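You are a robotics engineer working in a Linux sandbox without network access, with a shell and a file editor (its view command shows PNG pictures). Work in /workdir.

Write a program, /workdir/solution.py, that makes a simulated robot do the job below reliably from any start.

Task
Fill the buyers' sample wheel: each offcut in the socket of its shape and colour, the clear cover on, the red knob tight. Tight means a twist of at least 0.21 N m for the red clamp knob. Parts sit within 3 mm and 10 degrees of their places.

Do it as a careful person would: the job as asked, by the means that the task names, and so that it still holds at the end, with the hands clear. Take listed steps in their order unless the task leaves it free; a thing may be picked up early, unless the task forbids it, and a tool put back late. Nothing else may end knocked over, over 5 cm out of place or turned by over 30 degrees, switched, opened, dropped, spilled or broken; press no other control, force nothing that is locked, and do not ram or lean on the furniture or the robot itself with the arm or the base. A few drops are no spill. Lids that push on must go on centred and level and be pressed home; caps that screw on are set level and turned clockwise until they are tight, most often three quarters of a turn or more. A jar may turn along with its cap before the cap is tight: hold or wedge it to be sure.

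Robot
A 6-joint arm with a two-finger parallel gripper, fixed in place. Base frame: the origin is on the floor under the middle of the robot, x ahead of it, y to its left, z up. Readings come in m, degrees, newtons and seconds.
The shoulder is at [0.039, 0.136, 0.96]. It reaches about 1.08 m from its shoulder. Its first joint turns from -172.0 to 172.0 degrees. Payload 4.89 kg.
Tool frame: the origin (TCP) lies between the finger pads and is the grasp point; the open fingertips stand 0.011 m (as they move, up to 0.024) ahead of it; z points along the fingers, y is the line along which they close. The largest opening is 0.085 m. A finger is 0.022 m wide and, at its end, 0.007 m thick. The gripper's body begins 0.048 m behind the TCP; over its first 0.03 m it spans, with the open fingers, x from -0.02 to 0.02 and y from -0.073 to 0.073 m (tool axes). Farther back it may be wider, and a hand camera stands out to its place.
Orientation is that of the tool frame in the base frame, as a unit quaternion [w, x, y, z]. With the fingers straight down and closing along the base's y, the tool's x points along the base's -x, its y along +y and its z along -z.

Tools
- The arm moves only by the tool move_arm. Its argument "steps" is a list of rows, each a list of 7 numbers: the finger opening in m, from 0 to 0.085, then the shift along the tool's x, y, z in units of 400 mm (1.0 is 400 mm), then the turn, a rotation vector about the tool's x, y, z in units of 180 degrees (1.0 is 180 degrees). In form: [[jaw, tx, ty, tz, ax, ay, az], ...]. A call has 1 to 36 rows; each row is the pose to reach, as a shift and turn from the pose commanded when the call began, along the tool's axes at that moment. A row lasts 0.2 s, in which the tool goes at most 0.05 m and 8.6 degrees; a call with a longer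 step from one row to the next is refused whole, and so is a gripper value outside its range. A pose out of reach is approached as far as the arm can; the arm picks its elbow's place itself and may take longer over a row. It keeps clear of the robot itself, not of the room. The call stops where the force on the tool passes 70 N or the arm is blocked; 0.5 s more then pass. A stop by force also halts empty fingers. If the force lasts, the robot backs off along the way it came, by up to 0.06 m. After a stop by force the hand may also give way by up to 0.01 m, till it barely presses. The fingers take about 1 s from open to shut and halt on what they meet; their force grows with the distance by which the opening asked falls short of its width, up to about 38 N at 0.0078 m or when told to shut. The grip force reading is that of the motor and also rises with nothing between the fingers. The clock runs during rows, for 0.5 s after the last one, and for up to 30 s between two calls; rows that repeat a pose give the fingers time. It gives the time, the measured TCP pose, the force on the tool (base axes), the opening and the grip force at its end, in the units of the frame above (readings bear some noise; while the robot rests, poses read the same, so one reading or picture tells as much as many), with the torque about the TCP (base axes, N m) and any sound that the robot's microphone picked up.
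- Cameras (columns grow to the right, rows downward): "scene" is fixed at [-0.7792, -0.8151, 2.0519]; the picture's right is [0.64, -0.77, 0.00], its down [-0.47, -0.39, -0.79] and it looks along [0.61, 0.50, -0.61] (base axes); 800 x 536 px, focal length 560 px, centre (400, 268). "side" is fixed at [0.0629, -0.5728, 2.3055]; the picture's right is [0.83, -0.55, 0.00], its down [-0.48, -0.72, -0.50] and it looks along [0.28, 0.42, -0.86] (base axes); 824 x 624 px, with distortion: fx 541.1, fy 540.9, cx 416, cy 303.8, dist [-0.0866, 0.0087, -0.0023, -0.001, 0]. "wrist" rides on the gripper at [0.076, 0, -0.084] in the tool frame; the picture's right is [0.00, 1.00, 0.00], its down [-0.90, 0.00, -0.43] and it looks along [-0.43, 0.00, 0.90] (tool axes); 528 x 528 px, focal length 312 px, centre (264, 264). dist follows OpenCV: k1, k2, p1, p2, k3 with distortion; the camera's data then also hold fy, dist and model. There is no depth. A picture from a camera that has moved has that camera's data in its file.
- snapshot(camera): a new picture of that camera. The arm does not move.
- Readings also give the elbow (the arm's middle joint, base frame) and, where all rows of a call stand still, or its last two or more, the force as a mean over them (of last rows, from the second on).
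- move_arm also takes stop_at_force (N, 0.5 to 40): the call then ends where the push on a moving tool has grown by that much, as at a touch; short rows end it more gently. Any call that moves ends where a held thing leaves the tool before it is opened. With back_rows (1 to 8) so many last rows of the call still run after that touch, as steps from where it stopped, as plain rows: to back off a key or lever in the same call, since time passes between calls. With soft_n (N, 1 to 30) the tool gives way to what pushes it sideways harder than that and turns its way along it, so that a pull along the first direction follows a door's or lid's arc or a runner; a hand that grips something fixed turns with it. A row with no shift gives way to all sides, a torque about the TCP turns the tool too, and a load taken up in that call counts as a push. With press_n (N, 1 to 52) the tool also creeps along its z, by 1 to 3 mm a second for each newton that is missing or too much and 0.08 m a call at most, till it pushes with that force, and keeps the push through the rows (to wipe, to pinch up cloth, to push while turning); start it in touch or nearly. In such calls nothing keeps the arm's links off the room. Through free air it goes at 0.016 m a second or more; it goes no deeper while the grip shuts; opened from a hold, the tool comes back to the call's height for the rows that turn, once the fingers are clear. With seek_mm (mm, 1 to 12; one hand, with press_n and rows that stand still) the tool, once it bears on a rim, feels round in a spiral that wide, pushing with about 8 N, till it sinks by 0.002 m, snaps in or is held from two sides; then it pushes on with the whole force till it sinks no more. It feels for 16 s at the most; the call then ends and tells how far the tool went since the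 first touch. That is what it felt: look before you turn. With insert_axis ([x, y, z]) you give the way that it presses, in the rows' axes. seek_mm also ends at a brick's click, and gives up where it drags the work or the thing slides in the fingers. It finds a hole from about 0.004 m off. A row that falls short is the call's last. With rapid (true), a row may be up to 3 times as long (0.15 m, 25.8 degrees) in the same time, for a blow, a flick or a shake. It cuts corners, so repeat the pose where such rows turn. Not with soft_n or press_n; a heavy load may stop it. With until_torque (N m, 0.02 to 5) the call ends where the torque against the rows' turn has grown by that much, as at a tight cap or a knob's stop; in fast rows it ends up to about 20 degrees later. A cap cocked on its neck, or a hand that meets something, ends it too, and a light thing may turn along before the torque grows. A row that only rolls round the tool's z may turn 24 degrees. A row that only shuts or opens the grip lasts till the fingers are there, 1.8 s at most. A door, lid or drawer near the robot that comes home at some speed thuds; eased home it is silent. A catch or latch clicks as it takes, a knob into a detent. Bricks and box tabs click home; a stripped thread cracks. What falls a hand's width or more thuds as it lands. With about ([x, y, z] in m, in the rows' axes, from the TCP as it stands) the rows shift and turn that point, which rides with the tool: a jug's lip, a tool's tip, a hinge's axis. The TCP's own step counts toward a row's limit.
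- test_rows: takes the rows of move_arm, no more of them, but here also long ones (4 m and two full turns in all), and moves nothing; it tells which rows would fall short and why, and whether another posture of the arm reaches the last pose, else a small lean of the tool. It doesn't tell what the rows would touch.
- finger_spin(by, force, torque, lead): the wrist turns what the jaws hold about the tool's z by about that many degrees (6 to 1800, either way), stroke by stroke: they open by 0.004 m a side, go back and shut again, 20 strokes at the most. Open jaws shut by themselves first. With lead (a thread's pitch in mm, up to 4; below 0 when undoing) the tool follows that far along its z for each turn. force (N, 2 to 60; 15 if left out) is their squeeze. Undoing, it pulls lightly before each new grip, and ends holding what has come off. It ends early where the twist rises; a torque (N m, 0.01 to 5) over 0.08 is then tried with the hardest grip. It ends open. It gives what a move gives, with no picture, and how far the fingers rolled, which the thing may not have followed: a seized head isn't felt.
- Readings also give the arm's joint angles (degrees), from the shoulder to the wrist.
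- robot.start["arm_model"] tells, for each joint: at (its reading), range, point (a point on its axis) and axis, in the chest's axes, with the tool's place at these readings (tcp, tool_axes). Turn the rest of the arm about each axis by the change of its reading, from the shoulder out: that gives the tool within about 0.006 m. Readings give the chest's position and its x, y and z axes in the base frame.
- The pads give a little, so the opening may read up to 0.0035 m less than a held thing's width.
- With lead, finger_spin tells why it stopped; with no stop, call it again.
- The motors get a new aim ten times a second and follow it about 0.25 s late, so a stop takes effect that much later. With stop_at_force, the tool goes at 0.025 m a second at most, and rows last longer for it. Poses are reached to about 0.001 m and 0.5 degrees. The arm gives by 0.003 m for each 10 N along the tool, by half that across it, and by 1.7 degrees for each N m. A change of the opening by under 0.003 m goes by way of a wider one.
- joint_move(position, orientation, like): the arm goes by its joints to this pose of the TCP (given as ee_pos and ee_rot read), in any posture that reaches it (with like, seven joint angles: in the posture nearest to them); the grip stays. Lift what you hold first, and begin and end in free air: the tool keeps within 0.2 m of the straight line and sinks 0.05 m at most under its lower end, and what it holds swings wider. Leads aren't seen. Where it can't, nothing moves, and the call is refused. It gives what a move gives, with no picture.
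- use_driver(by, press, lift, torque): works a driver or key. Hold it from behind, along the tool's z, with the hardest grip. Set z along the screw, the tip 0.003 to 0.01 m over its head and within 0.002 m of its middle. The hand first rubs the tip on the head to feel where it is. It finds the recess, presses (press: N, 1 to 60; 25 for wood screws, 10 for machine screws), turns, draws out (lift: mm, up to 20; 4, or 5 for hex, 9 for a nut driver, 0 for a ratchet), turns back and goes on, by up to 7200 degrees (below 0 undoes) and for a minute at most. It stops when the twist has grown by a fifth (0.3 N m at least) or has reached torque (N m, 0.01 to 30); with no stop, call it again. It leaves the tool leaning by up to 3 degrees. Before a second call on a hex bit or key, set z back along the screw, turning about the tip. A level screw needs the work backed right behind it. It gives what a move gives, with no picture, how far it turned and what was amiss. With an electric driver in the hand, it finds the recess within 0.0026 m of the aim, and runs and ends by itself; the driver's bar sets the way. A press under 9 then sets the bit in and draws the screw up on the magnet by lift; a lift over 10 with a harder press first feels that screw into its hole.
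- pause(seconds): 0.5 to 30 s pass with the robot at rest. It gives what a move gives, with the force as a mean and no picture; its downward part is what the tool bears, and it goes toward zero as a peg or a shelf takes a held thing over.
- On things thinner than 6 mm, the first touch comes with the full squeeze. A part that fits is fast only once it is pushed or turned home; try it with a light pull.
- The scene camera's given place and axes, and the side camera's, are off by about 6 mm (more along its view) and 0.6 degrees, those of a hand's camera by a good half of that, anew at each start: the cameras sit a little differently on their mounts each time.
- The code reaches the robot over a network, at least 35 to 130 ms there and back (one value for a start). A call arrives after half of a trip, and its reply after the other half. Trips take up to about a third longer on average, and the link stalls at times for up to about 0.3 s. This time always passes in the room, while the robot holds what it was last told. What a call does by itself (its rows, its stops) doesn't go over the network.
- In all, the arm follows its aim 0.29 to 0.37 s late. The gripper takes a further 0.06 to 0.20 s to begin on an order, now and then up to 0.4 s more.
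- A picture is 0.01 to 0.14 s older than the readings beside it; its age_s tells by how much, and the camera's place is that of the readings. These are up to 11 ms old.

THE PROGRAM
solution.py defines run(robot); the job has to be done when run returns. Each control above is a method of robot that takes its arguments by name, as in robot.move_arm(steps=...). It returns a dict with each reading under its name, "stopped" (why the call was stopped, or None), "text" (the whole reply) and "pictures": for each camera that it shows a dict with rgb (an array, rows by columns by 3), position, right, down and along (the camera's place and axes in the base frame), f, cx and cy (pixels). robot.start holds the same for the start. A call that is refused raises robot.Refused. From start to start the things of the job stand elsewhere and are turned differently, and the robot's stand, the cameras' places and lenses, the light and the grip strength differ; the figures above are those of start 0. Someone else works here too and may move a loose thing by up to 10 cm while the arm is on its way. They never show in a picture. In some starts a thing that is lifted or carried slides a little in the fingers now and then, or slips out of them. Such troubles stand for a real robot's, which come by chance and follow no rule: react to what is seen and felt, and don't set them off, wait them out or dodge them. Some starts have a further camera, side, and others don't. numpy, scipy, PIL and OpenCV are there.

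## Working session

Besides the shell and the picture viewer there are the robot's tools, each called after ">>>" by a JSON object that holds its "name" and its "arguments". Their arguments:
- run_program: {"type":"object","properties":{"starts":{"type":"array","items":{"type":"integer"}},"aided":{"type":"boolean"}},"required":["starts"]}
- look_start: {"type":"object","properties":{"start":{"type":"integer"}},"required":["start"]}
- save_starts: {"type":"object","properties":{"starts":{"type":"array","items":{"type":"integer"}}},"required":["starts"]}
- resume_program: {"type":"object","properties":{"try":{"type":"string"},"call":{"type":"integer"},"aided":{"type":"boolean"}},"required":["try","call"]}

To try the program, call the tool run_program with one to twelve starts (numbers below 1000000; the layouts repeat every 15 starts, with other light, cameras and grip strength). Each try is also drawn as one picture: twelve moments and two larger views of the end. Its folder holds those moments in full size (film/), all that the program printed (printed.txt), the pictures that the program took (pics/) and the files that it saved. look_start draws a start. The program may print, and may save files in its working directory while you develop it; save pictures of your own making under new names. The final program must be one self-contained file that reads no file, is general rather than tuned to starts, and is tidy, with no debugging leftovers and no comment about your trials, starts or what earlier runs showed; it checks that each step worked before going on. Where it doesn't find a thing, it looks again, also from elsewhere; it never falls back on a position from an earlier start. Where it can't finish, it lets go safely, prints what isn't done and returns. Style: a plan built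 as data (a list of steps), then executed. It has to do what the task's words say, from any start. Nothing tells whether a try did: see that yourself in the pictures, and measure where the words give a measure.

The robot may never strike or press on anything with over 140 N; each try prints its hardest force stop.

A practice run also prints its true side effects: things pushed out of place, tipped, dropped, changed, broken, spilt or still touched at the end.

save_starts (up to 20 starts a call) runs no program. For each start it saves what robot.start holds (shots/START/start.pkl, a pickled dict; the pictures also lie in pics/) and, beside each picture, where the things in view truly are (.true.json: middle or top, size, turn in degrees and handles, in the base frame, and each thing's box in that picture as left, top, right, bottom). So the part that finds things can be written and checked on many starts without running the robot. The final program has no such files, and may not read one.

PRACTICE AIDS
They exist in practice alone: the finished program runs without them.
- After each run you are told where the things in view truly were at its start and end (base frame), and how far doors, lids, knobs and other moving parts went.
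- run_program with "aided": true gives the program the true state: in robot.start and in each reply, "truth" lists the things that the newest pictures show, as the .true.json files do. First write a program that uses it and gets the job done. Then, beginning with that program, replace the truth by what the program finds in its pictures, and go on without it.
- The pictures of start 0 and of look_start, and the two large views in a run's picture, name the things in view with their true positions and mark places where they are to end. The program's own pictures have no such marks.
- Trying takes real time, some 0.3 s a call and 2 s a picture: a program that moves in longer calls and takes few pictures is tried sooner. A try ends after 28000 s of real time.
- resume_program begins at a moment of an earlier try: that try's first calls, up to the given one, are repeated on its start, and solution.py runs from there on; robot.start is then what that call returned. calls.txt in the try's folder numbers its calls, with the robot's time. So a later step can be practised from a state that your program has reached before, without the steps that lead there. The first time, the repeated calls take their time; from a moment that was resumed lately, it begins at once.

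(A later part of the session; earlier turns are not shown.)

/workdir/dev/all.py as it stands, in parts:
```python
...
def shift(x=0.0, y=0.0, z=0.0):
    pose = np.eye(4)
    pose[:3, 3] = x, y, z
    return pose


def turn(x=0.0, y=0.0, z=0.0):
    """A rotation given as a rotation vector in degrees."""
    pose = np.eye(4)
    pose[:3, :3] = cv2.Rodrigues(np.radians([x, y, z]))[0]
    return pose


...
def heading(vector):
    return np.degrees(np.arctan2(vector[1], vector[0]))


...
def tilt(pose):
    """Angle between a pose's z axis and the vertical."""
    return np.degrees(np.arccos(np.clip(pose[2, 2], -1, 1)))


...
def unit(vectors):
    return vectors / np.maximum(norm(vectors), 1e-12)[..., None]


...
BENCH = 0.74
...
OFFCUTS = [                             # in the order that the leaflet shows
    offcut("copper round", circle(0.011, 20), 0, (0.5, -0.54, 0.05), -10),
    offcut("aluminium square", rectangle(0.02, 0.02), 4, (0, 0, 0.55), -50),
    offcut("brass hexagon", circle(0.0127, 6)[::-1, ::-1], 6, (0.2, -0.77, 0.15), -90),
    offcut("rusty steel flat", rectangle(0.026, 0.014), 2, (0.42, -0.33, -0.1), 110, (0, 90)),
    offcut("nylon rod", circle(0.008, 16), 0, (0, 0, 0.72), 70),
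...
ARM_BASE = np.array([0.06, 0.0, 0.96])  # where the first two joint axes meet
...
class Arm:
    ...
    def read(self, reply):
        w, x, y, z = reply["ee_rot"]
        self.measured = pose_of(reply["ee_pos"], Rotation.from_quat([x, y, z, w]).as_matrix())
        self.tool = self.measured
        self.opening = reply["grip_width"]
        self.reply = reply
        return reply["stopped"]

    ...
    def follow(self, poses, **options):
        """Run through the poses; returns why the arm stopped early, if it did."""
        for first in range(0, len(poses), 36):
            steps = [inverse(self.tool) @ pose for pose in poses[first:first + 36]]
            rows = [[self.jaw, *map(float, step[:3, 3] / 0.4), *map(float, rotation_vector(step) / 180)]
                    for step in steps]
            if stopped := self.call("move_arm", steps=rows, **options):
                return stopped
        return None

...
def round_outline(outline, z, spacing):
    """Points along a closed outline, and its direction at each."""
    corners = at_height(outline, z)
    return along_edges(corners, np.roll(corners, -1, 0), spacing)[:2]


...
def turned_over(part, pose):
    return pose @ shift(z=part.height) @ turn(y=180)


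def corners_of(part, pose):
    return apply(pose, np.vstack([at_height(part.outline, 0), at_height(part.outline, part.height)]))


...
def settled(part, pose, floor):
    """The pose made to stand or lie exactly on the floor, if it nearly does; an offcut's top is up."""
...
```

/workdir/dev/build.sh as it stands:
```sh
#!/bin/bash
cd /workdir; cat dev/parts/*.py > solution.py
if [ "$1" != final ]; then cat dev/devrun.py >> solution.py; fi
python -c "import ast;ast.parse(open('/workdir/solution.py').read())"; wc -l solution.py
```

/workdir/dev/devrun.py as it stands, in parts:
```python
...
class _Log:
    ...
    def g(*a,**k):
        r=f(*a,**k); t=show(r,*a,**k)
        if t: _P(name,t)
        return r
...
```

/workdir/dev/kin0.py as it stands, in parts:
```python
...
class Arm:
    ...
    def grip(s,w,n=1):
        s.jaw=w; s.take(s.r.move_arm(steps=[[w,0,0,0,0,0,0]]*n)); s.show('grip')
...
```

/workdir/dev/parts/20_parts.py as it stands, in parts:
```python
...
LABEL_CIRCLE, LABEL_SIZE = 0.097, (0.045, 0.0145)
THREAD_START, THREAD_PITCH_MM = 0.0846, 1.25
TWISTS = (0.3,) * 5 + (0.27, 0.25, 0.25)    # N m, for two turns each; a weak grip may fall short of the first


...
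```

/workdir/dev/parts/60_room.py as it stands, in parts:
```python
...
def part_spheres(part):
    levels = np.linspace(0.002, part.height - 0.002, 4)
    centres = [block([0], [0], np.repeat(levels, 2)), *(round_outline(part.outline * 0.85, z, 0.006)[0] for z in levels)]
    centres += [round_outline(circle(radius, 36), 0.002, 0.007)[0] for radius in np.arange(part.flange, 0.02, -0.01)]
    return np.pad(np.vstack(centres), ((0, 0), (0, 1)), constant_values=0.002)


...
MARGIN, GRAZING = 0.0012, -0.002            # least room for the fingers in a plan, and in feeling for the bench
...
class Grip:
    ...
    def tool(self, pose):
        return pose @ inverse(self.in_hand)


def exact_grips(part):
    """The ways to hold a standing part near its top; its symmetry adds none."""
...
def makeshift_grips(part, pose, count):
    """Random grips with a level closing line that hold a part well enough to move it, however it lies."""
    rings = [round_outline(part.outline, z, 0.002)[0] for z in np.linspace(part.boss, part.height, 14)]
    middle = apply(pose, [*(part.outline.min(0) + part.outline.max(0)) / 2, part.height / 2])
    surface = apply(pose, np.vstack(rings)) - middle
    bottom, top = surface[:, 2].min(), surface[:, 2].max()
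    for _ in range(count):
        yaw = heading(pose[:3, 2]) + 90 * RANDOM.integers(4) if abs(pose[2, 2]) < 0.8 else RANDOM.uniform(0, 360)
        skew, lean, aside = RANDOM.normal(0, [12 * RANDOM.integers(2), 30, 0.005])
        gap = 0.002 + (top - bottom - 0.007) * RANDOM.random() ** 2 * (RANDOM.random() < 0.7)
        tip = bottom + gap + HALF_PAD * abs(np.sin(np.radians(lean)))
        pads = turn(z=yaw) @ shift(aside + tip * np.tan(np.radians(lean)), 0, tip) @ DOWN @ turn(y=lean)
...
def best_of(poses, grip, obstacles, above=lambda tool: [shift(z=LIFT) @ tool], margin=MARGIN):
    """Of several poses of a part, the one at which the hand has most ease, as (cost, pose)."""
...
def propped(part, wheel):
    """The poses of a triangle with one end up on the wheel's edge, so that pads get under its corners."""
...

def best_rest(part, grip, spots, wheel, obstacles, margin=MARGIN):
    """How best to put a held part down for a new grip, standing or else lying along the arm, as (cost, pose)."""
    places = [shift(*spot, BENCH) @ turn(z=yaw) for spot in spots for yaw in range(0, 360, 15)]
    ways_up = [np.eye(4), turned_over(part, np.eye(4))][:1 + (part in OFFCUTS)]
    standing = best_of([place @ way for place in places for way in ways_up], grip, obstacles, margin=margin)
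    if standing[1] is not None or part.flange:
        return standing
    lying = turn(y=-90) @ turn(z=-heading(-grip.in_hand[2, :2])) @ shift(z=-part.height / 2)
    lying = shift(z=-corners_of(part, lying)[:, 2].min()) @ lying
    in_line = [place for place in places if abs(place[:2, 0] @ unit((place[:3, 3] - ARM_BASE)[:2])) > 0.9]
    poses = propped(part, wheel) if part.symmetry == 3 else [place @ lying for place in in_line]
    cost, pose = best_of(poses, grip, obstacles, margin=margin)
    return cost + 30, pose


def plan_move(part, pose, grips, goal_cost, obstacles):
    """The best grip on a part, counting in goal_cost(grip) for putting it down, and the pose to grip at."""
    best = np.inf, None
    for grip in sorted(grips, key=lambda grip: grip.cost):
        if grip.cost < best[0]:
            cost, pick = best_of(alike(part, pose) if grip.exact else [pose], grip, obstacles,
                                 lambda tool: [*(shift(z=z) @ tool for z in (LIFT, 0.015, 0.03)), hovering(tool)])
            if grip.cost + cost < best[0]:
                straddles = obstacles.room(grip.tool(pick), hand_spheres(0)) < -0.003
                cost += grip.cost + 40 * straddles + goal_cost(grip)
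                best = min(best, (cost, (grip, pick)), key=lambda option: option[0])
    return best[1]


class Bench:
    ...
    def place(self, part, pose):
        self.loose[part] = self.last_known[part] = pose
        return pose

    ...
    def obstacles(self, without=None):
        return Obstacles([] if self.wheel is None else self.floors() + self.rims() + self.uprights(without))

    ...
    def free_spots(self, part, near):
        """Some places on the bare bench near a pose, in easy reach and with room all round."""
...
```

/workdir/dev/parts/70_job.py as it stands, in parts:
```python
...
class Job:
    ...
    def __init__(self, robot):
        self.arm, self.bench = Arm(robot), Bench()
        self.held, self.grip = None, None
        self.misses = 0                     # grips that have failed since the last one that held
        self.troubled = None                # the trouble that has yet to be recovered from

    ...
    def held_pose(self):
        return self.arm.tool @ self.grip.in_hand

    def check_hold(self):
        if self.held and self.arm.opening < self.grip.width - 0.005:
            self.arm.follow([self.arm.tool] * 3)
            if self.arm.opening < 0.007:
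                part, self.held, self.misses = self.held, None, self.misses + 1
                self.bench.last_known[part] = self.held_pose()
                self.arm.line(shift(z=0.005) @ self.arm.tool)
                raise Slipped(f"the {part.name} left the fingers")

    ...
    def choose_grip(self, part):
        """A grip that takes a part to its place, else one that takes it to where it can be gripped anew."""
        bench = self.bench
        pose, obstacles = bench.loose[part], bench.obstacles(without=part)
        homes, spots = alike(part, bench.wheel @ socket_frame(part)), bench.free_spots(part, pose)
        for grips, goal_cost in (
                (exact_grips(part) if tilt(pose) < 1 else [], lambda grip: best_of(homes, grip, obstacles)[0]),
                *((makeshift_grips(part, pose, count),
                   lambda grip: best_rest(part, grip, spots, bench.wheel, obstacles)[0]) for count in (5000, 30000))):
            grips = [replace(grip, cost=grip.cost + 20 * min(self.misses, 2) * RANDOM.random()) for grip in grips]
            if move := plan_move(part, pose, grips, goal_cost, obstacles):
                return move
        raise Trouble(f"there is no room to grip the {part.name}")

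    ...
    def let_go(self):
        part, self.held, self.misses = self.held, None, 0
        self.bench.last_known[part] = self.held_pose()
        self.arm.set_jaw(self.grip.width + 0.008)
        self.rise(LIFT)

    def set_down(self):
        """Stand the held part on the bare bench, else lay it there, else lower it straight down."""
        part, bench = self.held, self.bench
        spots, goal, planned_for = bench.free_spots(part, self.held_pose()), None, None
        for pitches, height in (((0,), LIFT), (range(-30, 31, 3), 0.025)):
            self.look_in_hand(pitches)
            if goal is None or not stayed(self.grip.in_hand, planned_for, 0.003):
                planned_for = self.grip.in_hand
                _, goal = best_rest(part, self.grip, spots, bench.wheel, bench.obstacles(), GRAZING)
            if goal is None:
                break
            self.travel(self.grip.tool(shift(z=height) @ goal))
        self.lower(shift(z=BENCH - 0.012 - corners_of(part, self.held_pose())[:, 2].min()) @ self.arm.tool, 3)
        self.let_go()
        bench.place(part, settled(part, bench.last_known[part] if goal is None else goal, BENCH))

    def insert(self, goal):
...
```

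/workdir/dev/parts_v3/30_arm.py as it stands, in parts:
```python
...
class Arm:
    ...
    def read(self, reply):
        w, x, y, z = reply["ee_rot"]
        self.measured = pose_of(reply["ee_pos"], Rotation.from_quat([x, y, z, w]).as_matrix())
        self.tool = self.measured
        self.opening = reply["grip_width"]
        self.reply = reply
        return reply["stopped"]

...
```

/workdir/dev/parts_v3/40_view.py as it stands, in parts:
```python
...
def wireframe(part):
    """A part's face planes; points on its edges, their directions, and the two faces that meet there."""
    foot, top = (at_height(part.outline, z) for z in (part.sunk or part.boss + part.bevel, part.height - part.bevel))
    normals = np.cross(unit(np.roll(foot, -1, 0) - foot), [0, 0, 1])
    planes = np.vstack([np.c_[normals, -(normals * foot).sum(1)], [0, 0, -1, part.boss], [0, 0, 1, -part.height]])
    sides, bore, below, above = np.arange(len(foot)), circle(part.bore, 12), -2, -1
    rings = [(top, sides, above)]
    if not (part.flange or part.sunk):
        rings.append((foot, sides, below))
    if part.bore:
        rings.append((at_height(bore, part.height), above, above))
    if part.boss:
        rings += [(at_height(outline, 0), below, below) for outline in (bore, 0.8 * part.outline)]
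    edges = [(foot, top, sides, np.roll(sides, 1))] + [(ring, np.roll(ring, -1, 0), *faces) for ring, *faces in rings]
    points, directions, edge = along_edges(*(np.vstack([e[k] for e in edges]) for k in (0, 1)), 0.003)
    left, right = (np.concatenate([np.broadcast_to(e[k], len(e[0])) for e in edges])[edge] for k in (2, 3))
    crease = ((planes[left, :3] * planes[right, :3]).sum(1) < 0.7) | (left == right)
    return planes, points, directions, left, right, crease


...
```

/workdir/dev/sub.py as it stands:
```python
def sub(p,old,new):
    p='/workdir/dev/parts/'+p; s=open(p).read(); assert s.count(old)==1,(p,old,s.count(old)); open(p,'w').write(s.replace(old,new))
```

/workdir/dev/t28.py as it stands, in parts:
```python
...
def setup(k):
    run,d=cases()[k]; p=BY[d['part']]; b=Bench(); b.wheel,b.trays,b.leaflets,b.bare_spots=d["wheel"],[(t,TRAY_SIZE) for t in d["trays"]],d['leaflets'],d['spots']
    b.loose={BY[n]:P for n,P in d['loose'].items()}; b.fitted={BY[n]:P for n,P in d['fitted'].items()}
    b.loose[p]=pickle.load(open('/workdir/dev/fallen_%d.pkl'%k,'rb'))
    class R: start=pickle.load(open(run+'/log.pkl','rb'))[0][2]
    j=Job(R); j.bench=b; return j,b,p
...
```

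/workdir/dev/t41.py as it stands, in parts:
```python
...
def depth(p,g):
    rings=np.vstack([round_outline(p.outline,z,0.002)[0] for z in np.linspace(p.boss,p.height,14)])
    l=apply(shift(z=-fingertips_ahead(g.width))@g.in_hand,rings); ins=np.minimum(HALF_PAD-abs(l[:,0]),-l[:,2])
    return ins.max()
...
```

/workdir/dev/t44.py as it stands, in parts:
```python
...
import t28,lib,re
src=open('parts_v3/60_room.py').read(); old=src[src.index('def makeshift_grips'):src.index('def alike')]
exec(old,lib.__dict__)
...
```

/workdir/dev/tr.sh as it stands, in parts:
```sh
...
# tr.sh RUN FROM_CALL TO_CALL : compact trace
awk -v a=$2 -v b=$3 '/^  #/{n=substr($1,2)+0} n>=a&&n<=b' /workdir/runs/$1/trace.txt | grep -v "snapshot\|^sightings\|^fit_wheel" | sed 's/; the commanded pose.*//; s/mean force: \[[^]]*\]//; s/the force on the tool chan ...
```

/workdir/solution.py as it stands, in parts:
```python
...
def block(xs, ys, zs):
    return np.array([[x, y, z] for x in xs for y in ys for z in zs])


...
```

```bash
cd /workdir/dev; export OMP_NUM_THREADS=1 OPENBLAS_NUM_THREADS=1; python - <<'E'
from sub import sub
s=open('parts/60_room.py').read()
old=s[s.index('def best_rest('):s.index('def plan_move(')]
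sub('60_room.py',old,'''def ways_to_rest(part, grip, spots, wheel):
    """Groups of poses for a new grip, each with a cost: standing, lying top towards the arm, lying anyhow."""
    places = [shift(*spot, BENCH) @ turn(z=yaw) for spot in spots for yaw in range(0, 360, 15)]
    ways_up = [np.eye(4), turned_over(part, np.eye(4))][:1 + (part in OFFCUTS)]
    yield 0, [place @ way for place in places for way in ways_up]
    if part.symmetry == 3:
        yield 30, propped(part, wheel)
    elif not part.flange:
        lying = turn(y=-90) @ turn(z=-heading(-grip.in_hand[2, :2])) @ shift(z=-part.height / 2)
        lying = shift(z=-corners_of(part, lying)[:, 2].min()) @ lying
        yield 30, [place @ lying for place in places if place[:2, 0] @ unit(place[:2, 3] - ARM_BASE[:2]) > 0.9]
        yield 45, [place @ lying for place in places[::2]]


def best_rest(part, grip, spots, wheel, obstacles, margin=MARGIN, regrips=0):
    """How best to put a held part down, as (cost, pose); laying it down costs more with each new grip."""
    for extra, poses in ways_to_rest(part, grip, spots, wheel):
        cost, pose = best_of(poses, grip, obstacles, margin=margin)
        if pose is not None:
            return cost + extra * (1 + regrips), pose
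    return np.inf, None


''')
sub('70_job.py','''        self.troubled = None                # the''','''        self.regrips = 0                    # times that the part in work has been put down on the bench
        self.troubled = None                # the''')
sub('70_job.py','''        for grips, goal_cost in (
                (exact_grips(part) if tilt(pose) < 1 else [], lambda grip: best_of(homes, grip, obstacles)[0]),
                *((makeshift_grips(part, pose, count),
                   lambda grip: best_rest(part, grip, spots, bench.wheel, obstacles)[0]) for count in (5000, 30000))):
''','''
        def to_home(grip):
            return best_of(homes, grip, obstacles)[0]

        def to_rest(grip):
            return best_rest(part, grip, spots, bench.wheel, obstacles, regrips=self.regrips)[0]

        for grips, goal_cost in ((exact_grips(part) if tilt(pose) < 1 else [], to_home),
                                 (makeshift_grips(part, pose, 5000), to_rest),
                                 (makeshift_grips(part, pose, 30000), to_rest)):
''')
sub('70_job.py','''        bench.place(part, settled(part, bench.last_known[part] if goal is None else goal, BENCH))
''','''        self.regrips += 1
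        bench.place(part, settled(part, bench.last_known[part] if goal is None else goal, BENCH))
''')
sub('70_job.py','''                self.let_go()
                if self.is_at''','''                self.let_go()
                self.regrips = 0
                if self.is_at''')
sub('70_job.py','''                self.bench.last_known[part] = self.held_pose()
                self.arm.line''','''                self.regrips, self.bench.last_known[part] = 0, self.held_pose()
                self.arm.line''')
E
grep -n "def best_of" -A12 parts/60_room.py | head -8
cat > t47.py <<'E'
from t41 import *
import t28
def chain(j,b,p):
    out=[]; j.regrips=0
    for _ in range(5):
        if tilt(b.loose[p])<1: break
        t=time.process_time()
        try: g,pk=j.choose_grip(p)
        except Trouble: out.append('NOGRIP'); break
        o=b.obstacles(p); c,goal=best_rest(p,g,b.free_spots(p,pk),b.wheel,o); j.regrips+=1
        out.append('w%.0f c%.0f+%.0f d%.1f>%.0f (%.0fs)'%(g.width*1e3,g.cost,c,1e3*depth(p,g),tilt(goal),time.process_time()-t)); b.loose[p]=settled(p,goal,BENCH)
    return out
if __name__=='__main__':
  for k,how in ((37,None),(37,'inv'),(4,'inv'),(11,'inv'),(19,'out'),(25,'out'),(29,'inv'),(33,'side'),(43,'inv')):
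    j,b,p=t28.setup(k); xy=b.loose[p][:2,3]
    if how:
        xy=b.free_spots(p,b.loose[p])[0]; a=heading(xy-ARM_BASE[:2])
        b.loose[p]=turned_over(p,shift(*xy,BENCH)) if how=='inv' else shift(*xy,BENCH+0.016)@turn(z=a+90*(how=='side'))@turn(y=90)@shift(z=-0.009)
    print(k,how,xy.round(2),chain(j,b,p),flush=True)
E
timeout 570 python t47.py
```

```text
140:def best_of(poses, grip, obstacles, above=lambda tool: [shift(z=LIFT) @ tool], margin=MARGIN):
141-    """Of several poses of a part, the one at which the hand has most ease, as (cost, pose)."""
142-    hand, best = np.vstack([hand_spheres(grip.opening), hand_spheres(grip.width)]), (np.inf, None)
143-    options = [(strain(tool), tool, pose) for tool, pose in zip(grip.tool(np.array(poses)), poses)
144-               if tool[2, 2] < -0.3 and placed(tool, hand)[:, 2].min() > BENCH]
145-    for cost, tool, pose in sorted(options, key=lambda option: option[0]):
146-        if cost < best[0] - 1 and all(obstacles.room(on_way, hand) > margin for on_way in (tool, *above(tool))):
147-            cost += 4000 * max(0, 0.007 - obstacles.room(shift(z=0.005) @ tool, hand))
37 None [ 0.73 -0.71] ['w32 c32+30 d8.4>90 (5s)', 'w32 c20+5 d10.5>0 (18s)']
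37 inv [ 0.58 -0.58] ['w32 c27+35 d7.5>90 (44s)', 'w32 c18+3 d10.8>0 (20s)']
4 inv [ 0.64 -0.52] ['w32 c25+35 d7.5>90 (32s)', 'w32 c22+5 d10.1>0 (29s)']
11 inv [ 0.62 -0.52] ['w32 c25+35 d7.8>90 (41s)', 'w32 c19+5 d10.8>0 (18s)']
19 out [ 0.5  -0.26] ['w32 c17+1 d9.9>0 (18s)']
25 out [ 0.66 -0.48] ['w13 c9+31 d10.5>90 (44s)', 'w32 c21+3 d9.6>0 (20s)']
29 inv [ 0.62 -0.54] ['w32 c25+48 d7.3>90 (33s)', 'w13 c9+31 d10.9>90 (50s)', 'w32 c22+4 d9.9>0 (26s)']
33 side [ 0.54 -0.52] ['w32 c14+3 d10.8>0 (17s)']
43 inv [ 0.64 -0.5 ] ['w32 c29+40 d7.4>90 (37s)', 'w32 c18+3 d10.8>0 (17s)']
```

```bash
cd /workdir/dev; export OMP_NUM_THREADS=1 OPENBLAS_NUM_THREADS=1; python - <<'E'
from sub import sub
sub('60_room.py','zip(grip.tool(np.array(poses)), poses)','zip(grip.tool(np.reshape(poses, (-1, 4, 4))), poses)')
sub('60_room.py','''    rings = [round_outline(part.outline, z, 0.002)[0] for z in np.linspace(part.boss, part.height, 14)]
''','''    rings = [round_outline(part.outline * (BOSS_SHARE if z < part.boss else 1), z, 0.002)[0]
             for z in np.linspace(0, part.height, 14)]
''')
sub('40_view.py','0.8 * part.outline)]','BOSS_SHARE * part.outline)]')
sub('20_parts.py','''THREAD_START, THREAD_PITCH_MM = 0.0846, 1.25
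''','''THREAD_START, THREAD_PITCH_MM = 0.0846, 1.25
BOSS_SHARE = 0.8                        # width of the boss under the knob over that of the knob
''')
E
for r in 82 83 84 85 86 87 88 89; do echo "== $r"; awk '/^INJECT|left the fingers/{on=1} on&&/^INJECT|^find_fallen|^plan_move.*exact 0|^set_down|^PRINT|^is_at.*False/{print}  /^is_at.*True/{on=0}' ../runs/020_start$r/trace.txt | sed 's/find_fallen \(.....\)[^ ]* *[a-z]* *m \([0-9.]*\).*tilt \([0-9]*\)\..*TRUE.*tilt \([0-9]*\)/ff\2(\3|\4)/; s/plan_move.*cost \([0-9]*\) exact 0 w \([0-9]*\).*lean \([0-9]*\)/G[c\1 w\2 l\3]/; s/set_down done/SD/; s/^PRINT the \([a-z]*\) .*left the fingers/\n\1:/; s/^INJECT.*//; s/^PRINT//' | tr '\n' ' ' | cut -c1-900; echo; done
```

```text
== 82
  brass: is_at brass he False m 0.07 d [ 0.5 -0.3  1. ] TRUE [0.744, -0.21, 0.769] yaw -130.0 tilt 113 ff1.13(64|113) G[c43 w24 l41] SD   rusty: is_at rusty st False m 0.15 d [-0.   0.7 -1.1] TRUE [0.895, -0.212, 0.747] yaw -63.0 tilt 90 ff1.24(90|90) G[c33 w26 l41] SD   nylon: is_at nylon ro False m 0.37 d [-0.2  0.1 -0. ] TRUE [0.807, -0.108, 0.748] yaw -15.0 tilt 90 ff1.22(90|90) G[c25 w15 l43] SD   red: 

== 83
  nylon: is_at nylon ro False m 0.25 d [ 0.2 -0.2 -0.3] TRUE [1.013, -0.364, 0.748] yaw -179.0 tilt 90 ff1.14(90|90) G[c29 w40 l47] SD G[c19 w15 l44] SD  nylon: ff1.24(90|90) G[c20 w15 l43] SD 

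== 84
  copper: is_at copper r False m 0.35 d [0.5 0.4 0.2] TRUE [0.83, -0.353, 0.786] yaw 159.0 tilt 0 ff1.26(0|0)   red: 

== 85
  copper: ff1.19(90|90) G[c14 w40 l6] SD G[c13 w21 l40] SD   nylon: is_at nylon ro False m 0.10 d [ 0.1 -0.3  0.7] TRUE [0.745, -0.062, 0.752] yaw -40.0 tilt 90 ff1.16(90|90) G[c21 w15 l50] SD   bakelite: is_at bakelite False m 0.39 d [-0.4  0.1 -1.5] TRUE [0.743, -0.329, 0.76] yaw 118.0 tilt 90 ff1.20(90|90) G[c112 w40 l3] SD G[c12 w21 l50] ff1.17(90|90) G[c23 w27 l43] SD   zinc: ff1.22(90|90) G[c24 w40 l12] SD G[c11 w25 l22] SD   red: ff1.27(180|180) G[c29 w31 l41] SD G[c23 w31 l30] SD 

== 86
  copper: ff1.22(0|0)   rusty: is_at rusty st False m 0.12 d [-0.5 -0.2  1.4] TRUE [0.763, -0.381, 0.786] yaw -64.0 tilt 0 ff1.11(0|0)   bakelite: is_at bakelite False m 0.35 d [ 0.  -0.2  0.3] TRUE [0.841, -0.387, 0.772] yaw 12.0 tilt 0 ff1.23(0|0) G[c16 w27 l1] is_at bakelite False m 0.31 d [ 0.4 -0.5  1. ] TRUE [0.841, -0.387, 0.772] yaw 12.0 tilt 0 ff1.24(0|0) G[c16 w26 l2] SD   red: is_at red clam False m 0.04 d [-0.   0.   1.1] TRUE [0.681, -0.503, 0.749] yaw 87.0 tilt 0 ff1.20(0|0) 

== 87
  copper: is_at copper r False m 0.14 d [ 0.3  0.4 -0.9] TRUE [0.769, -0.434, 0.763] yaw -73.0 tilt 90 ff1.19(90|90) G[c21 w40 l22] SD G[c14 w21 l44] ff1.24(90|90) G[c15 w21 l50] SD   brass: is_at brass he False m 0.19 d [-0.4 -0.6  1.7] TRUE [0.725, -0.46, 0.776] yaw -124.0 tilt 72 ff1.09(73|72) G[c25 w24 l17] SD   nylon: is_at nylon ro False m 0.31 d [-0.1 -0.   0. ] TRUE [0.822, -0.509, 0.774] yaw 5.0 tilt 90 ff1.25(86|90) G[c19 w15 l28] SD   cast: is_at cast iro False m 0.37 d [0.1 0.4 1.5] TRUE [0.81, -0.473, 0.762] yaw -102.0 tilt 90 ff1.08(90|90) G[c57 w24 l1] SD G[c13 w24 l45] SD   lead: ff1.39(90|90) G[c21 w27 l39] ff1.39(90|90) G[c27 w27 l40] SD   clear: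 is_at clear co False m 0.24 d [-0.1  0.2  1.7] TRUE [0.625, -0.496, 0.759] yaw 87.0 tilt 5 ff1.45(4|5) G[c16 w30 l19] SD   red: is_at red clam False m 0.06 d [-0.1 -0.2 -2.2] TRUE [0.825, -0.501, 0.805] yaw 66.0 tilt 1 ff1.28(0

== 88
  copper: ff1.18(90|90) G[c14 w21 l33] SD   nylon: ff1.25(88|90) G[c18 w15 l48] SD   red: is_at red clam False m 0.06 d [-0.   0.2 -1.5] TRUE [0.554, -0.402, 0.805] yaw -87.0 tilt 179 ff1.22(178|179) G[c24 w31 l30] SD G[c20 w31 l35] SD 

== 89
  copper: is_at copper r False m 0.09 d [0.2 0.2 0.7] TRUE [0.727, -0.202, 0.751] yaw -5.0 tilt 90 ff1.14(90|90) G[c14 w21 l33] SD   nylon: ff1.25(90|90) G[c21 w15 l50] SD   red: ff1.32(180|180) G[c26 w31 l36] G[c24 w31 l42] SD G[c21 w31 l23] ff0.99(90|90) ff0.90(20|90) ff0.98(90|90) ff1.10(90|90) ff0.99(90|90) G[c10 w31 l34] SD G[c9 w31 l19] SD G[c9 w31 l19] SD G[c9 w31 l19] SD G[c9 w31 l22] SD G[c10 w31 l13] SD G[c9 w31 l22] SD  the red knob on the stud: the red clamp knob did not get to its place G[c9 w31 l22] SD G[c9 w31 l20] SD G[c9 w31 l23] SD G[c9 w31 l19] SD G[c9 w31 l18] SD G[c9 w31 l13] SD G[c9 w31 l18] SD G[c9 w31 l18] SD G[c10 w31 l7] SD G[c9 w31 l19] SD G[c9 w31 l19] SD G[c9 w31 l18] SD  the red knob on the stud: the red clamp knob did not get to its place G[c9 w31 l10] SD G[c9 w31 l18] SD G[c9 w31 l18] SD G[c9 w31 l23] SD G[c9 w31 l24] SD G[c9 w31 l20] SD G[c9 w31 l22] SD G
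```

```bash
cd /workdir/dev; export OMP_NUM_THREADS=1 OPENBLAS_NUM_THREADS=1; timeout 570 python t47.py
```

```text
37 None [ 0.73 -0.71] ['w32 c31+30 d7.5>90 (5s)', 'w32 c18+2 d10.9>0 (14s)']
37 inv [ 0.58 -0.58] ['w32 c20+35 d7.5>90 (28s)', 'w32 c21+2 d9.1>0 (24s)']
4 inv [ 0.64 -0.52] ['w32 c18+36 d7.4>90 (35s)', 'w32 c21+2 d9.8>0 (25s)']
11 inv [ 0.62 -0.52] ['w32 c22+32 d7.5>90 (31s)', 'w32 c22+2 d10.8>0 (20s)']
19 out [ 0.5  -0.26] ['w32 c18+2 d10.9>0 (17s)']
25 out [ 0.66 -0.48] ['w32 c9+34 d11.0>90 (46s)', 'w32 c13+3 d11.0>0 (23s)']
29 inv [ 0.62 -0.54] ['w32 c21+37 d7.4>90 (27s)', 'w32 c20+9 d10.9>0 (27s)']
33 side [ 0.54 -0.52] ['w32 c20+2 d8.6>0 (25s)']
43 inv [ 0.64 -0.5 ] ['w32 c20+40 d7.6>90 (32s)', 'w32 c19+3 d10.6>0 (24s)']
```

```bash
cd /workdir; f(){ awk -v p="$2" -v k="$3" '$0~p{c++} c==k{print; if(++n>'$4')exit}' runs/$1/trace.txt | grep -v "snapshot\|^sightings" | sed 's/; the commanded pose.*//; s/mean force: \[[^]]*\]//; s/the force on the tool changed by as much as was asked/TOUCH/; s/move_arm/mv/; s/{.stop_at_force.: \(.\)}/f\1/; s/  */ /g' | cut -c1-170; echo; }; f 020_start86 "plan_move bakelite.*exact 0" 1 24; f 020_start87 "plan_move lead.*exact 0" 1 24; f 020_start82 "INJECT red" 1 60 | tail -28
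```

```text
plan_move bakelite oval cost 16 exact 0 w 27.0 o 38.0 lean 1
 #254 mv 18 t 403.7 [0.8425, -0.3882, 0.861] F [-0.4, -0.3, 0.7] w 0.0377 0.0 
verify bakelite m 1.15 d [ 0.5 -0.5 0. ] [ 841. -387.5 772.1] yaw 14.9 tilt 0.0 TRUE [0.841, -0.387, 0.772] yaw 12.0 tilt 0
verify bakelite m 1.15 d [ 0.5 -0.5 0. ] [ 841. -387.5 772.1] yaw 14.9 tilt 0.0 TRUE [0.841, -0.387, 0.772] yaw 12.0 tilt 0
 #256 mv 1 t 405.1 [0.8403, -0.3886, 0.8219] F [-0.1, -0.3, -0.6] w 0.0377 0.0 
verify bakelite m 0.70 d [-0.2 -0.2 0. ] [ 840.8 -387.7 772.1] yaw 18.6 tilt 0.0 TRUE [0.841, -0.387, 0.772] yaw 12.0 tilt 0
verify bakelite m 0.70 d [-0.2 -0.2 0. ] [ 840.8 -387.7 772.1] yaw 18.6 tilt 0.0 TRUE [0.841, -0.387, 0.772] yaw 12.0 tilt 0
 #258 mv 1 t 406.5 [0.8414, -0.3886, 0.8209] F [-0.6, -0.1, -0.4] w 0.0377 0.1 
 #259 mv 9 f4 t 409.2 [0.8407, -0.3871, 0.781] F [-0.2, 0.6, 0.3] w 0.0377 0.0 
verify bakelite m 0.46 d [0.4 0.2 0. ] [ 841.2 -387.5 772.1] yaw 16.4 tilt 0.0 TRUE [0.841, -0.387, 0.772] yaw 12.0 tilt 0
 #261 mv 4 t 411.0 [0.8403, -0.387, 0.8461] F [-0.3, 0.4, 0.7] w 0.0377 0.0 
 #262 mv 20 t 415.8 [0.8168, -0.3721, 0.9369] F [0.1, 0.6, -0.6] w 0.0847 0.0 
 #264 mv 12 t 419.1 [0.8471, -0.3789, 0.9374] F [-0.9, 0.5, 0.1] w 0.0847 0.0 
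 #266 mv 13 t 422.6 [0.8316, -0.3834, 0.9373] F [0.3, 0.5, -0.6] w 0.0847 0.1 
 #268 mv 12 t 426.0 [0.8357, -0.3974, 0.9379] F [-0.1, 0.2, -0.3] w 0.0847 0.0 
fit_wheel sup 0.90 d [-0. -0. 0.] rv[0. 0. 0.]
is_at bakelite False m 0.31 d [ 0.4 -0.5 1. ] TRUE [0.841, -0.387, 0.772] yaw 12.0 tilt 0
verify bakelite m 1.24 d [-0.1 -0.1 0.1] [ 840.4 -386.9 772.1] yaw 12.4 tilt 0.0 TRUE [0.841, -0.387, 0.772] yaw 12.0 tilt 0

plan_move lead half round cost 21 exact 0 w 27.3 o 38.3 lean 39
 #403 mv 18 t 705.9 [0.554, -0.3064, 0.8388] F [-0.1, -0.3, 0.3] w 0.0389 0.1 
verify lead hal m 1.33 d [ 1. -0.1 0. ] [ 587.8 -327.8 746.9] yaw 56.4 tilt 90.0 TRUE [0.589, -0.328, 0.747] yaw 56.0 tilt 90
verify lead hal m 1.33 d [ 1. -0.1 0. ] [ 587.8 -327.8 746.9] yaw 56.4 tilt 90.0 TRUE [0.589, -0.328, 0.747] yaw 56.0 tilt 90
 #405 mv 1 t 707.5 [0.5724, -0.3192, 0.8084] F [0.2, -0.2, 0.0] w 0.0389 0.1 
verify lead hal m -0.22 d [0.8 0.1 0. ] [ 588.5 -327.9 746.9] yaw 57.0 tilt 90.0 TRUE [0.598, -0.379, 0.747] yaw 56.0 tilt 90
verify lead hal m -0.22 d [0.8 0.1 0. ] [ 588.5 -327.9 746.9] yaw 57.0 tilt 90.0 TRUE [0.598, -0.379, 0.747] yaw 56.0 tilt 90
 #407 mv 26 t 714.1 [0.5841, -0.3229, 0.9364] F [0.1, -0.1, 0.8] w 0.0853 0.0 
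 #409 mv 12 t 717.4 [0.6096, -0.3293, 0.9386] F [-0.6, -0.2, 0.5] w 0.0853 0.0 
 #411 mv 13 t 720.9 [0.5957, -0.3345, 0.9371] F [-1.2, 0.1, -0.1] w 0.0853 0.0 
 #413 mv 13 t 724.6 [0.5991, -0.3473, 0.9379] F [0.9, -0.8, 0.6] w 0.0853 0.1 
verify lead hal m 1.39 d [-0.2 0.1 0.1] [ 600.8 -399.4 747. ] yaw -123.5 tilt 90.0 TRUE [0.602, -0.399, 0.747] yaw 57.0 tilt 90
find_fallen lead hal m 1.39 [ 600.8 -399.4 747. ] yaw -123.5 tilt 90.0 TRUE [0.602, -0.399, 0.747] yaw 57.0 tilt 90
plan_move lead half round NONE

 #393 mv 2 t 559.1 [0.7637, -0.2461, 0.9178] F [0.9, -0.2, 0.3] w 0.0597 0.1 
 #394 mv 4 t 561.4 [0.7637, -0.246, 0.9179] F [0.5, -0.1, -0.4] w 0.0001 17.8 
 #395 mv 3 t 562.6 [0.7637, -0.246, 0.9179] F [-0.1, -0.5, 0.6] w 0.0001 18.5 
 #396 mv 1 t 563.5 [0.7639, -0.2463, 0.9225] F [-0.2, 0.7, 0.2] w 0.0001 18.1 
PRINT the red knob on the stud: the red clamp knob left the fingers
 #397 mv 1 t 564.4 [0.7638, -0.2462, 0.9223] F [0.0, -1.0, 0.2] w 0.0001 17.8 
 #398 mv 23 t 569.7 [0.738, -0.2347, 0.9342] F [0.2, 0.2, -0.4] w 0.0853 0.1 
 #400 mv 12 t 572.8 [0.7665, -0.2355, 0.9388] F [0.4, -0.1, 0.4] w 0.0853 0.0 
 #402 mv 12 t 576.0 [0.753, -0.2433, 0.9373] F [0.2, 0.0, 0.0] w 0.0853 0.1 
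 #404 mv 13 t 579.3 [0.7603, -0.2556, 0.937] F [-0.4, -0.4, 0.3] w 0.0853 0.0 
fit_wheel sup 0.91 d [-0.3 -0. 0. ] rv[ 0. 0. -0.]
is_at red clam True m 1.24 d [-0.1 0.2 1.1] TRUE [0.77, -0.245, 0.834] yaw -143.0 tilt 0
 #406 mv 14 t 583.4 [0.7693, -0.2455, 0.8789] F [0.2, -0.1, 0.8] w 0.0431 0.0 
 #408 mv 6 f4 t 585.3 [0.7708, -0.2449, 0.8523] F [-0.3, 0.7, -0.3] w 0.0431 0.0 
 #410 mv 1 t 586.2 [0.7699, -0.2443, 0.8518] F [0.5, 0.5, -0.8] w 0.0431 0.1 
 #411 finger_spin 0 {'by': 720, 'force': 20, 'torque': 0.3, 'lead': 1.25} t 639.8 [0.7699, -0.2445, 0.8505] F [-0.1, -1.1, 0.4] w 0.0476 0.1 / fingers rolled: 720.0 / str
 #412 finger_spin 0 {'by': 720, 'force': 20, 'torque': 0.3, 'lead': 1.25} t 694.3 [0.7703, -0.2448, 0.8479] F [0.1, 0.2, 1.1] w 0.0479 0.0 / fingers rolled: 720.0 / strok
 #413 finger_spin 0 {'by': 720, 'force': 20, 'torque': 0.3, 'lead': 1.25} t 749.1 [0.7708, -0.2449, 0.845] F [0.2, 0.1, -0.4] w 0.0479 0.1 / fingers rolled: 720.0 / strok
 #414 finger_spin 0 {'by': 720, 'force': 20, 'torque': 0.3, 'lead': 1.25} t 762.8 [0.7708, -0.2453, 0.8455] F [-0.2, 0.6, -1.4] w 0.0479 0.1 / fingers rolled: 14.0 / stro
 #415 mv 3 t 764.1 [0.7707, -0.2442, 0.8852] F [0.4, -1.5, -0.8] w 0.0428 0.0 
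 #417 mv 19 t 768.6 [0.7421, -0.2351, 0.9133] F [-0.4, -0.6, -0.1] w 0.0852 0.0 
 #419 mv 24 t 774.2 [0.7658, -0.2435, 0.9166] F [-0.6, 0.2, 0.0] w 0.0852 0.1 
fit_wheel sup 0.89 d [0.1 0. 0. ] rv[ 0. 0. -0.]
is_at red clam True m 1.16 d [-0.1 0.1 0.8] TRUE [0.77, -0.245, 0.826] yaw -159.0 tilt 0
 #421 mv 4 t 776.0 [0.652, -0.2024, 1.0446] F [-0.7, -0.1, 0.8] w 0.0852 0.0 
PRINT done: the wheel is filled and clamped
PRINT cpu 87 calls 422
```

```bash
cd /workdir; dev/build.sh final; awk 'length>120{print FILENAME": "FNR": "length}' solution.py; python -m pyflakes solution.py 2>&1 | head; python - <<'E'
import ast,re,collections
s=open('/workdir/solution.py').read(); t=ast.parse(s)
names=collections.Counter(re.findall(r'[A-Za-z_]\w*',s))
for n in ast.walk(t):
    if isinstance(n,(ast.FunctionDef,ast.ClassDef)) and names[n.name]<2 and not n.name.startswith('__'): print('unused def',n.name)
    if isinstance(n,ast.Name) and isinstance(n.ctx,ast.Store) and names[n.id]<2: print('unused name',n.id,n.lineno)
    if isinstance(n,ast.Attribute) and isinstance(n.ctx,ast.Store) and len(re.findall(r'\.'+n.attr+r'\b',s))<2: print('unused attr',n.attr,n.lineno)
    if isinstance(n,ast.FunctionDef):
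        body=ast.unparse(n)
        for a in n.args.args:
            if len(re.findall(r'\b'+a.arg+r'\b',body))<2: print('unused arg',n.name,a.arg)
        for m in ast.walk(n):
            if isinstance(m,ast.Name) and isinstance(m.ctx,ast.Store) and m.id!='_' and len(re.findall(r'\b'+m.id+r'\b',body))<2: print('unused local',n.name,m.id)
E
grep -n -i "truth\|trial\|debug\|open(\|pickle\|start [0-9]" solution.py; grep -n "print(" solution.py; grep -n -B3 "^# -----" solution.py | grep -v "^--" | head -40; tail -c 200 solution.py | od -c | tail -3
```

```text
1666 solution.py
solution.py: 961: 121
python3.13: No module named pyflakes
unused arg label_edges _eye
unused def run
unused attr reply 290
839:        trials = np.repeat(poses, 40, 0) @ nudges(steps.reshape(-1, 6))
840:        merits = merit(trials, blur).reshape(keep, 40)
841:        poses, merits = trials[40 * np.arange(keep) + merits.argmax(1)], merits.max(1)
1652:            print(f"{step.goal}: {trouble}")
1666:    print("not done: " + "; ".join(step.goal for step in left) if left else "done: the wheel is filled and clamped")
22-    """The part is no longer between the fingers."""
23-
24-
25:# ---------------------------------------------------------------------------- poses
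105-    return np.c_[outline, np.full(len(outline), z)]
106-
107-
108:# ---------------------------------------------------------------------------- the parts
175-    return turn(z=part.socket) @ shift(SOCKET_CIRCLE, 0, part.seat) @ turn(z=90)
176-
177-
178:# ---------------------------------------------------------------------------- the arm
324-        return View(picture, reported, self)
325-
326-
327:# ---------------------------------------------------------------------------- pictures
589-    return mount @ nudge(found), moved(found), support
590-
591-
592:# ---------------------------------------------------------------------------- searching the bench
780-    return found
781-
782-
783:# ---------------------------------------------------------------------------- parts that have slid or fallen
927-    return pose, merit - misfit(pose[None] @ middle)[0]
928-
929-
930:# ---------------------------------------------------------------------------- room to move
981-    raise Trouble("there is no clear way for the arm")
982-
983-
984:# ---------------------------------------------------------------------------- grips
1192-        return free
1193-
1194-
1195:# ---------------------------------------------------------------------------- the job
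1621-        self.travel(overview(0.55, bearing, 1.13, 0, 0))
1622-
1623-
1624:# ---------------------------------------------------------------------------- the plan
0000260   i   s       f   i   l   l   e   d       a   n   d       c   l
0000300   a   m   p   e   d   "   )  \n
0000310
```

```bash
cd /workdir/dev; sed -n 961p ../solution.py; grep -n "\.reply" *.py | head -3; python - <<'E'
from sub import sub
sub('30_arm.py','        self.reply = reply\n','')
s=open('parts/55_fallen.py').read().replace('trials','variants'); open('parts/55_fallen.py','w').write(s)
sub('60_room.py','''    centres = [block([0], [0], np.repeat(levels, 2)), *(round_outline(part.outline * 0.85, z, 0.006)[0] for z in levels)]
''','''    centres = [block([0], [0], np.repeat(levels, 2))]
    centres += [round_outline(part.outline * 0.85, z, 0.006)[0] for z in levels]
''')
E
cd ..; dev/build.sh final; awk 'length>120{print FILENAME": "FNR": "length}' solution.py; cp solution.py dev/final_v4.py; md5sum solution.py
```

```text
    centres = [block([0], [0], np.repeat(levels, 2)), *(round_outline(part.outline * 0.85, z, 0.006)[0] for z in levels)]
all.py:290:        self.reply = reply
collect.py:16:        if s or 'out of reach' in a.reply['text']: print(tag,s,a.reply['text'])
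1666 solution.py
e5ec59e177210dc6d3b4d81830bbe02d  solution.py
```

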